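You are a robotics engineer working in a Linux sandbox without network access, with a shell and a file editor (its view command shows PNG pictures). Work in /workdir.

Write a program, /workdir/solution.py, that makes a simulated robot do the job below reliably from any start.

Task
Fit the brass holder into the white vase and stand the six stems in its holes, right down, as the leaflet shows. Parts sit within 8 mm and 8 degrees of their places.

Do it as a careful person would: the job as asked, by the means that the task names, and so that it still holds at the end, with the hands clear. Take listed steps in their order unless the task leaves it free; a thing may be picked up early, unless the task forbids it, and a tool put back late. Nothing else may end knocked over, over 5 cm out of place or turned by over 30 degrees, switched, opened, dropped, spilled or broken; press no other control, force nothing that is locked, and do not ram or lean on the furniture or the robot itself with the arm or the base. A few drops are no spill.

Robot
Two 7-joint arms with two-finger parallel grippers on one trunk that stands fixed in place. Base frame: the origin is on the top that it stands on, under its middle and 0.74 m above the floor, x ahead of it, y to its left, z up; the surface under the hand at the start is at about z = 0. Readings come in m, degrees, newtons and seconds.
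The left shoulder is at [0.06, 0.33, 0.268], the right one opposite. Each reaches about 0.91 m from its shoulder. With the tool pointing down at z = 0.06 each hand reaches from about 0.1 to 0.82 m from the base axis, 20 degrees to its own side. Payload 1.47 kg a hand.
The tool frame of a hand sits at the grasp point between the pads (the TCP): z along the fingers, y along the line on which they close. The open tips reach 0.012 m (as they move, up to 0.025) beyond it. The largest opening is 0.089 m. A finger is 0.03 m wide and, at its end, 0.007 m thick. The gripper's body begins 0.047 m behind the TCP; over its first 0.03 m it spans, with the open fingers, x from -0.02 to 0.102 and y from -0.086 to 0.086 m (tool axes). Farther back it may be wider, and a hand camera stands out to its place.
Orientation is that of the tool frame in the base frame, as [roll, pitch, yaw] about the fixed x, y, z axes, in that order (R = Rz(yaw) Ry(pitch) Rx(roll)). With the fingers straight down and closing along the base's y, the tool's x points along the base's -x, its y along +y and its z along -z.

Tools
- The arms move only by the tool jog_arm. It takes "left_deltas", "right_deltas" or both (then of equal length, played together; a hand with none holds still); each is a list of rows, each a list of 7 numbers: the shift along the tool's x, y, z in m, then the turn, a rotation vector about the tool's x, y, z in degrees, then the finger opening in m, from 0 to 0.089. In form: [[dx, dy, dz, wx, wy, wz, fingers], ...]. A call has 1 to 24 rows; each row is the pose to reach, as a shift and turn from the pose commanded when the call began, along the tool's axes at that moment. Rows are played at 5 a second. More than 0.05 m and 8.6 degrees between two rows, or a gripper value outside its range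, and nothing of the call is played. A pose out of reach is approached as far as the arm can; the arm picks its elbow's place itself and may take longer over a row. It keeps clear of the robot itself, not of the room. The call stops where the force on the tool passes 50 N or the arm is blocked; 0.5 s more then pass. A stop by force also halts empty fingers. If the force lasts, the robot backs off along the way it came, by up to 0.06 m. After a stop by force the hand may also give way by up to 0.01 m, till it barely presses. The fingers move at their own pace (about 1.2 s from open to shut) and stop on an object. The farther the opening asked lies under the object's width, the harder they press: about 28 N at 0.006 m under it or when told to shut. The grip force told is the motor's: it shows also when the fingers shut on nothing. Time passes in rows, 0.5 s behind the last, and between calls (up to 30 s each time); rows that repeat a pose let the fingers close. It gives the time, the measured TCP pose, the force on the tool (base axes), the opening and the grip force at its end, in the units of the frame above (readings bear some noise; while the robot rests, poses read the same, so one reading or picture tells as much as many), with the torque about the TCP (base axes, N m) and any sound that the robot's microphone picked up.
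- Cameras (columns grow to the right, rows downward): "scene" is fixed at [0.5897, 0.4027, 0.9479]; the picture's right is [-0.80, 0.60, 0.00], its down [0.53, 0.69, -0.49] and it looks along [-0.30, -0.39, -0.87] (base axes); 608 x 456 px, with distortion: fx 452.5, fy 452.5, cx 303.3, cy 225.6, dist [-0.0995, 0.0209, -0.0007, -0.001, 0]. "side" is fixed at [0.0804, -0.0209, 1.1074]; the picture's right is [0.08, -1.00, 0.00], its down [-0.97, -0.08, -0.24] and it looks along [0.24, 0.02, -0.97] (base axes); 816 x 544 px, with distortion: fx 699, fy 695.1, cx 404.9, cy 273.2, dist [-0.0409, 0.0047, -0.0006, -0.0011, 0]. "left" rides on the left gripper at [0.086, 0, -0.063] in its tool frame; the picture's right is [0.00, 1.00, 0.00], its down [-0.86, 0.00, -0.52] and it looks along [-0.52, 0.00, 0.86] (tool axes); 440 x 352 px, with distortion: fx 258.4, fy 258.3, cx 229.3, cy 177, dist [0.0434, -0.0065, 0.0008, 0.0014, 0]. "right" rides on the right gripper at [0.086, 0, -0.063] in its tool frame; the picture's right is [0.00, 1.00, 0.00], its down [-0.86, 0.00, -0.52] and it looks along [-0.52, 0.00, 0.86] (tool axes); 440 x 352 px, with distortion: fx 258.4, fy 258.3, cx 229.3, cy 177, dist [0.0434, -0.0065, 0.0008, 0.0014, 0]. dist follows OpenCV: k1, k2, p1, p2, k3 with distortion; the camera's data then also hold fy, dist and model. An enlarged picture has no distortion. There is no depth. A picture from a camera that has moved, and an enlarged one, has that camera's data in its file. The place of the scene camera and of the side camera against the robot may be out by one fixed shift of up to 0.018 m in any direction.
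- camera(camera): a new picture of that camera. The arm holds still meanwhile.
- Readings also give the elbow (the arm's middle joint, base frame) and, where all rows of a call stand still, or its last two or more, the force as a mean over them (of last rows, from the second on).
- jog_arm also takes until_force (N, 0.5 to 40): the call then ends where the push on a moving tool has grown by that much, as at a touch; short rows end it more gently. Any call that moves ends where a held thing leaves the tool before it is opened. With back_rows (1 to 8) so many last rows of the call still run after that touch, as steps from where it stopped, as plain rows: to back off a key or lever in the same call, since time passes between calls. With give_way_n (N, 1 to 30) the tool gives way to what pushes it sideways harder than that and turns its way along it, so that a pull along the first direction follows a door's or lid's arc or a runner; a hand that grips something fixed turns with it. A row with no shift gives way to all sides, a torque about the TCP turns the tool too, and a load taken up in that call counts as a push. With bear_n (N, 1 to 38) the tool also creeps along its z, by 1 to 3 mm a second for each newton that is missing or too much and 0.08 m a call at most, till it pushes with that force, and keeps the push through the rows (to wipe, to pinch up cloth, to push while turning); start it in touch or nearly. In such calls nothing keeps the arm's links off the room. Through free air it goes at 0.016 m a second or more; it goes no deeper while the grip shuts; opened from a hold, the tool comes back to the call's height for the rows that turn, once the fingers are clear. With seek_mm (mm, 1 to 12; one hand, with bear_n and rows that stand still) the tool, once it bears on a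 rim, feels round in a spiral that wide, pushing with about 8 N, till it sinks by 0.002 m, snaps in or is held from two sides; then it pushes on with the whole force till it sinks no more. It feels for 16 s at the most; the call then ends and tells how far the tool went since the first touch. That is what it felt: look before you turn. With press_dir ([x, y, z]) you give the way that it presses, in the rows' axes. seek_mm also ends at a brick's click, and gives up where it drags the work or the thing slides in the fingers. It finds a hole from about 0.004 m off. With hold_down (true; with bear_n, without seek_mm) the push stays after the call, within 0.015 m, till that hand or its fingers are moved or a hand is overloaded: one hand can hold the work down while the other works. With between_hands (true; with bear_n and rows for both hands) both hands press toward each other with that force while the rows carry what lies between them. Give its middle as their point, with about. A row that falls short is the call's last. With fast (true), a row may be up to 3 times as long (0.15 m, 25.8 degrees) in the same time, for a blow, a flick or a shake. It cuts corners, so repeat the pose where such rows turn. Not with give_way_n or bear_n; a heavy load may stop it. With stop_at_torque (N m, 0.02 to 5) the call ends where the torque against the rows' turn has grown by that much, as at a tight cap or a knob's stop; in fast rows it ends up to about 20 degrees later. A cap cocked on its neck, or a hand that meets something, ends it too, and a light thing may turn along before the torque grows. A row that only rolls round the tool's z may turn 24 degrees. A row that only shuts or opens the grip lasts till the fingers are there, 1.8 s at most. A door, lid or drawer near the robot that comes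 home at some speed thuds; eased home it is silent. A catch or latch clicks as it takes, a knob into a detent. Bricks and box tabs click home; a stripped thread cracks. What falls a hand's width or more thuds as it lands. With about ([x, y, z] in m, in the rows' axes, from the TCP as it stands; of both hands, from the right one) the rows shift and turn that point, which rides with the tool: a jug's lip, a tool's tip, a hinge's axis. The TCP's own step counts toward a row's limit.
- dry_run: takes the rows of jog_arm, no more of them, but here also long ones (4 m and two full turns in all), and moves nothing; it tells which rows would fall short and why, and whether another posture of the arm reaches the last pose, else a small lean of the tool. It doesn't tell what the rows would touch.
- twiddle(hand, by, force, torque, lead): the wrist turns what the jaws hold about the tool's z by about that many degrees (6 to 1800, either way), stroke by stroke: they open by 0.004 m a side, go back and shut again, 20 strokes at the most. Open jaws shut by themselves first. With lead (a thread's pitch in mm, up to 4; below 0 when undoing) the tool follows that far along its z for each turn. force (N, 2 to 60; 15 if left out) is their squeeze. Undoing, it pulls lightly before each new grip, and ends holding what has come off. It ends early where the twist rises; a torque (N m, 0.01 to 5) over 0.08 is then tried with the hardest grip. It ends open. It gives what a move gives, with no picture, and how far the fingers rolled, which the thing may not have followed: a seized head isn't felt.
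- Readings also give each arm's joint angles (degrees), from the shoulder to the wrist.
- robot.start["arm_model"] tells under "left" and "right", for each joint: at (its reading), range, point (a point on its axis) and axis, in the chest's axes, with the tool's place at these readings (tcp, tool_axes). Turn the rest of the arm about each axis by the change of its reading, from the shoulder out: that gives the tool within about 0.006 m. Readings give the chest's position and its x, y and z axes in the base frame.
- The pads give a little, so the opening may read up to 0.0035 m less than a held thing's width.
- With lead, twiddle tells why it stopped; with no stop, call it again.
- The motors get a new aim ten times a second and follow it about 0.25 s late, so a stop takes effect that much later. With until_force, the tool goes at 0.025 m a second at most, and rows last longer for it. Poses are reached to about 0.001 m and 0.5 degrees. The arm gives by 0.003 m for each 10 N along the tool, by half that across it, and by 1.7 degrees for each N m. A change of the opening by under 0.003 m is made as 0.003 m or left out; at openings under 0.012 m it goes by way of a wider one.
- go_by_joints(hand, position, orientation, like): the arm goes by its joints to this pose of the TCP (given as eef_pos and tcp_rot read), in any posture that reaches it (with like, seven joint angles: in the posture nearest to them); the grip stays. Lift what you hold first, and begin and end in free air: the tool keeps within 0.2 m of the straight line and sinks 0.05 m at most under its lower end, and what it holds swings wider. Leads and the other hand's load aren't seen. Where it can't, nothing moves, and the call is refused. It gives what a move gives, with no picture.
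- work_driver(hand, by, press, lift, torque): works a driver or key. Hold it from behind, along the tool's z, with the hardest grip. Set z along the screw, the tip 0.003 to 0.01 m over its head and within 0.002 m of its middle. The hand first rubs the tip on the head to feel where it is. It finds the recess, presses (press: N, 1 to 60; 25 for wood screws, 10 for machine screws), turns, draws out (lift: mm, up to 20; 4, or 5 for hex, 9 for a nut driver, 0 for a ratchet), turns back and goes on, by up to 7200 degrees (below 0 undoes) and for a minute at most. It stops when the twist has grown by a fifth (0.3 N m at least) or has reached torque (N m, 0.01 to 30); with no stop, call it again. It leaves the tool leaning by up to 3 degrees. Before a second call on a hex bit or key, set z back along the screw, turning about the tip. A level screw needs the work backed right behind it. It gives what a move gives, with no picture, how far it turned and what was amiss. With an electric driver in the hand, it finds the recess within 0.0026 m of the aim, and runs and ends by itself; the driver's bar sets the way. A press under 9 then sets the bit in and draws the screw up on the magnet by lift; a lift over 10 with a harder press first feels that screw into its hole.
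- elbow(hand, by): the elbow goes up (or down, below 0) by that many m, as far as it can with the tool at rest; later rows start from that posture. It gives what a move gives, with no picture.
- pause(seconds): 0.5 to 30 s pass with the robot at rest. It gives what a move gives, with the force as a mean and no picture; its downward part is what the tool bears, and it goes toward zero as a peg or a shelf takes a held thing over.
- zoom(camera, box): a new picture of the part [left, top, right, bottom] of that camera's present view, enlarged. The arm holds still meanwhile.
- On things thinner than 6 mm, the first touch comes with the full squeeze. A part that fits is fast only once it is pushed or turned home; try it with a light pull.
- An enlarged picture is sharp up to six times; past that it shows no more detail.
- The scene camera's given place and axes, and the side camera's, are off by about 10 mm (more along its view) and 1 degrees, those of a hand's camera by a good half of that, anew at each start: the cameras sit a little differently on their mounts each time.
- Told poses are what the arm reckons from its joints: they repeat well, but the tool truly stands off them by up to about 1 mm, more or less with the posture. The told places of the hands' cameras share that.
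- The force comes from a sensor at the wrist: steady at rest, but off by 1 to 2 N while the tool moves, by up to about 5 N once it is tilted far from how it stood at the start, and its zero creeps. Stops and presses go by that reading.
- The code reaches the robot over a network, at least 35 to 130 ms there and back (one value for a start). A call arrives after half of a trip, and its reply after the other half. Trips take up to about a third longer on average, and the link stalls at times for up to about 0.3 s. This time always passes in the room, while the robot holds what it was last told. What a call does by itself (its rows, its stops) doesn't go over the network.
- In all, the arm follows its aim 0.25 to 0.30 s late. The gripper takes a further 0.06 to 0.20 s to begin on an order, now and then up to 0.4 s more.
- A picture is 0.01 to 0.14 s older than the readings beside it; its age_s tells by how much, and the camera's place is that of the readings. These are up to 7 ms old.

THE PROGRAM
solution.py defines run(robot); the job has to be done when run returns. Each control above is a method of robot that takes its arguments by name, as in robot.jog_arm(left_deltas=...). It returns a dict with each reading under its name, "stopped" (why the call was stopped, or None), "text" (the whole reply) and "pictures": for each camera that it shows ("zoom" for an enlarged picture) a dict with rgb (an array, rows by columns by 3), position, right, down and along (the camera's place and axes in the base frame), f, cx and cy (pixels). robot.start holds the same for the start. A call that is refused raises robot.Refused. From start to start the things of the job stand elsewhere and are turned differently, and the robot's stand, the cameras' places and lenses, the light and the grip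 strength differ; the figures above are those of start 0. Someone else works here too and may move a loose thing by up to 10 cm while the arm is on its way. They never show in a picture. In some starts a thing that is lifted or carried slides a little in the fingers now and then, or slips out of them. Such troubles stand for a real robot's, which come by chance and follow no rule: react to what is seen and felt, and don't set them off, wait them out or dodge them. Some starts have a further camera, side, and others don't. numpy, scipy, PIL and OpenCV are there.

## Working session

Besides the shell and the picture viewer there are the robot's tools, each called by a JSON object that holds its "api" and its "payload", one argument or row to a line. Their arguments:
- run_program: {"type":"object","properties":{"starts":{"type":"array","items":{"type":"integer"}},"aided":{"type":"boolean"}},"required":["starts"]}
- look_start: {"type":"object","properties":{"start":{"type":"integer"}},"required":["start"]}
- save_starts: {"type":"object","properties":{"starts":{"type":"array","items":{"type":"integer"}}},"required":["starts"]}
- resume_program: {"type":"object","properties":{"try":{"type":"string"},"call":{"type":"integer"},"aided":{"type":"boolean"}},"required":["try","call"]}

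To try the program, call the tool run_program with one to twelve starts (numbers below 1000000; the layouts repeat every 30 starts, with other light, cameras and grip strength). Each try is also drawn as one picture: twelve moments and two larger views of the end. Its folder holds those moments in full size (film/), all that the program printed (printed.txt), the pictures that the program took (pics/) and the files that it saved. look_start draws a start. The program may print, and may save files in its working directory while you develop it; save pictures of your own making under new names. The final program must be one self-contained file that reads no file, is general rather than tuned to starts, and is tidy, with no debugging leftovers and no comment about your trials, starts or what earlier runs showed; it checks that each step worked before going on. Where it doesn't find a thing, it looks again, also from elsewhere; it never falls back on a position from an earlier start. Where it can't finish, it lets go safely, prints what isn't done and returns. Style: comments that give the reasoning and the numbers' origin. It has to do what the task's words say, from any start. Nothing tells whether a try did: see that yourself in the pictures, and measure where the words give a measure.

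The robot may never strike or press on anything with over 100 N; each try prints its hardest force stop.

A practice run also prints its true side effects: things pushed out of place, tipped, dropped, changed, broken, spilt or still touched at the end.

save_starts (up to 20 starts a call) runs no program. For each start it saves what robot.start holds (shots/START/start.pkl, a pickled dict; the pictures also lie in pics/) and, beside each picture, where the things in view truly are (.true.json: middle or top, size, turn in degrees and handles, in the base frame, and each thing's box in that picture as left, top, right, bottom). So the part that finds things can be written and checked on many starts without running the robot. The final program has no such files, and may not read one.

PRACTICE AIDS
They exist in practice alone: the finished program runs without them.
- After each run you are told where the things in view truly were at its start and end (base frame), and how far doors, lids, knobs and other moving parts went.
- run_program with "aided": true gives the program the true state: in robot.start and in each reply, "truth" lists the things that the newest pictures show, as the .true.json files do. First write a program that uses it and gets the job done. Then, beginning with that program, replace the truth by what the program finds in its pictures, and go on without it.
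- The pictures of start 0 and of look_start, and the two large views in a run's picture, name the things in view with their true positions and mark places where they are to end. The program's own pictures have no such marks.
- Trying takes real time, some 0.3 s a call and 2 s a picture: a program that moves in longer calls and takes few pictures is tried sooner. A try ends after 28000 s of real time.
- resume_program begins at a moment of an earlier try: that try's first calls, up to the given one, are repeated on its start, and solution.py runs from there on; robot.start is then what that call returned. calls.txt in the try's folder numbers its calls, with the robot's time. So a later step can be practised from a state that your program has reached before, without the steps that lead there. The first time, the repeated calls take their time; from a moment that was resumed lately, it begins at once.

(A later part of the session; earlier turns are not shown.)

View /workdir/runs/047_start51307/film.png

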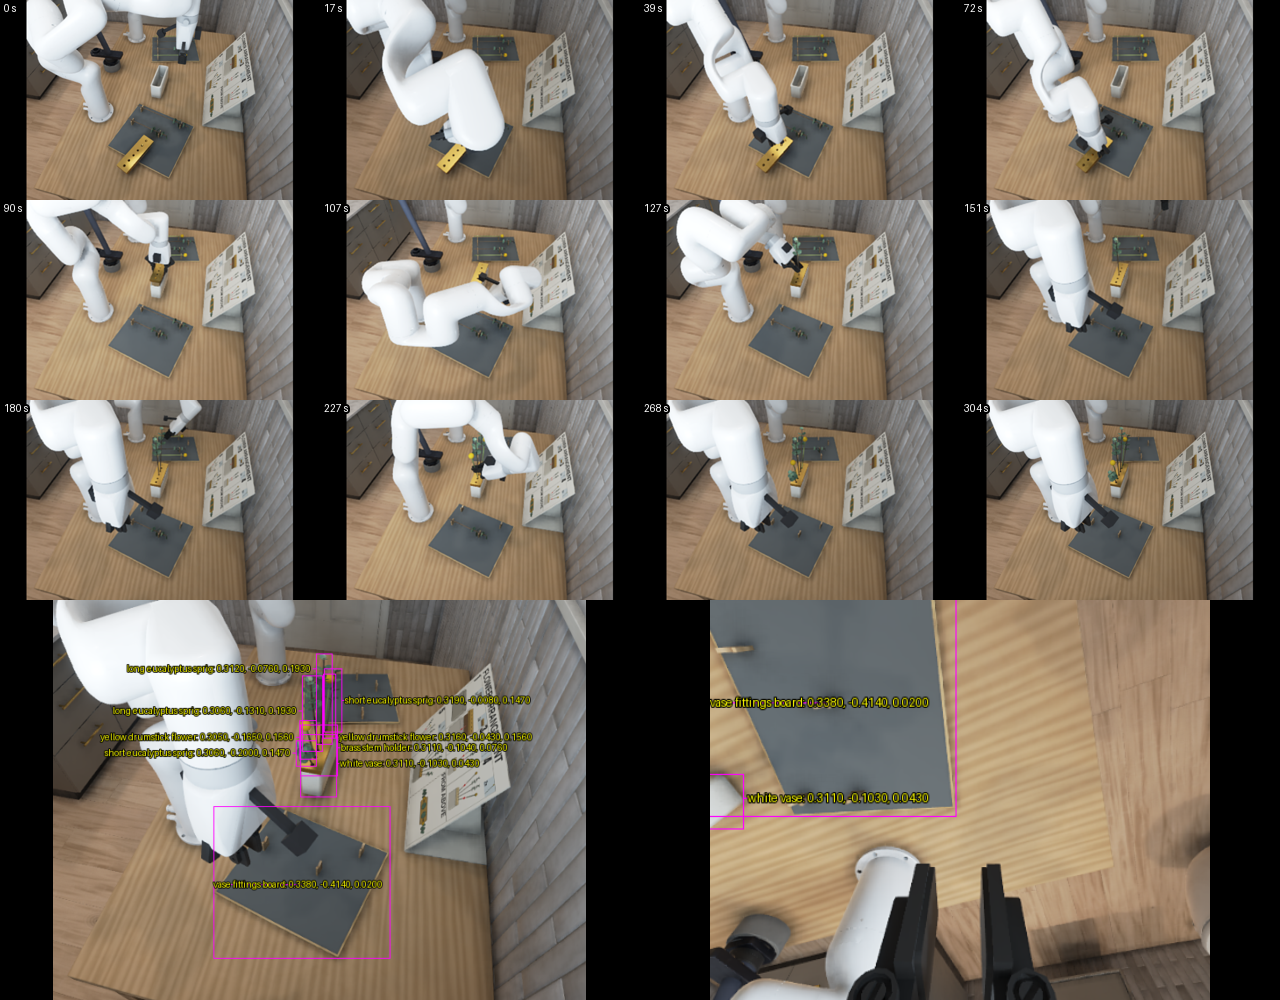

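```bash
cd /workdir; for f in $(grep -l "Not done" runs/*/printed.txt); do echo "== $f  truth-uses: $(grep -c truth $(dirname $f)/solution.py)"; sort $f | uniq -c | cut -c1-220; done; echo; ls runs | cut -d_ -f1 | uniq -c | awk '{printf "%s:%s ", $2,$1}'; echo; for b in $(ls runs | cut -d_ -f1 | uniq); do d=$(ls -d runs/${b}_* | head -1); echo -n "$b(t=$(grep -c truth $d/solution.py),ok=$(cat runs/${b}_*/printed.txt | grep -c 'six stems stand')) "; done
```

```text
== runs/015_start101/printed.txt  truth-uses: 0
      1 Not done: hole 6 has no short stem.
      1 Trouble: the left hand was stopped: it fell short.
      1 Trouble: the right hand was stopped: it fell short.
      6 Trouble: the vase is not where it was.
== runs/017_start114/printed.txt  truth-uses: 0
      1 Not done: the holder is not in the vase; hole 3 has no long stem; hole 4 has no long stem; hole 2 has no flower stem; hole 5 has no flower stem; hole 1 has no short stem; hole 6 has no short stem.
      1 Trouble: the holder is not between the fingers.
      7 Trouble: the right arm has no free way.
== runs/020_start142/printed.txt  truth-uses: 0
      1 Not done: hole 3 has no long stem.
      5 Trouble: no hand reaches the long stem.
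      1 Trouble: the last look shows that hole 3 has no long stem.
      1 Trouble: the vase is not where it was.
      1 Trouble: what the right hand held has slipped out.
== runs/021_start147/printed.txt  truth-uses: 0
      1 Not done: the holder is not in the vase; hole 3 has no long stem; hole 4 has no long stem; hole 2 has no flower stem; hole 5 has no flower stem; hole 1 has no short stem; hole 6 has no short stem.
      7 Trouble: the holder or the vase was not found.
      1 Trouble: what the right hand held has slipped out.
== runs/021_start149/printed.txt  truth-uses: 0
      1 Not done: the holder is not in the vase; hole 3 has no long stem; hole 4 has no long stem; hole 2 has no flower stem; hole 5 has no flower stem; hole 1 has no short stem; hole 6 has no short stem.
      7 Trouble: the holder or the vase was not found.
      1 Trouble: what the right hand held has slipped out.
== runs/030_start199/printed.txt  truth-uses: 0
      1 Not done: hole 2 has no flower stem.
      4 Trouble: no hand reaches the flower stem.
      1 Trouble: the last look shows that hole 2 has no flower stem.
== runs/031_start199/printed.txt  truth-uses: 0
      1 Not done: hole 2 has no flower stem.
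      4 Trouble: no hand reaches the flower stem.
      1 Trouble: the last look shows that hole 2 has no flower stem.

002:1 004:1 005:1 006:1 007:1 008:1 009:3 010:6 011:12 012:1 013:1 014:2 015:12 016:3 017:4 018:12 019:12 020:6 021:12 022:10 023:4 024:10 025:6 026:8 027:12 028:12 029:12 030:12 031:4 041:12 042:12 043:12 044:2 045:12 046:12 047:12 
002(t=,ok=0) 004(t=1,ok=0) 005(t=1,ok=0) 006(t=2,ok=0) 007(t=1,ok=0) 008(t=6,ok=0) 009(t=2,ok=0) 010(t=2,ok=0) 011(t=2,ok=0) 012(t=0,ok=0) 013(t=0,ok=0) 014(t=0,ok=2) 015(t=0,ok=11) 016(t=0,ok=3) 017(t=0,ok=3) 018(t=0,ok=12) 019(t=0,ok=12) 020(t=0,ok=5) 021(t=0,ok=10) 022(t=0,ok=0) 023(t=0,ok=0) 024(t=0,ok=0) 025(t=0,ok=0) 026(t=0,ok=0) 027(t=0,ok=12) 028(t=0,ok=12) 029(t=0,ok=12) 030(t=0,ok=11) 031(t=0,ok=3) 041(t=0,ok=12) 042(t=0,ok=12) 043(t=0,ok=12) 044(t=0,ok=2) 045(t=0,ok=12) 046(t=0,ok=12) 047(t=0,ok=12) grep: runs/002_start1/solution.py: No such file or directory
cat: 'runs/002_*/printed.txt': No such file or directory
```

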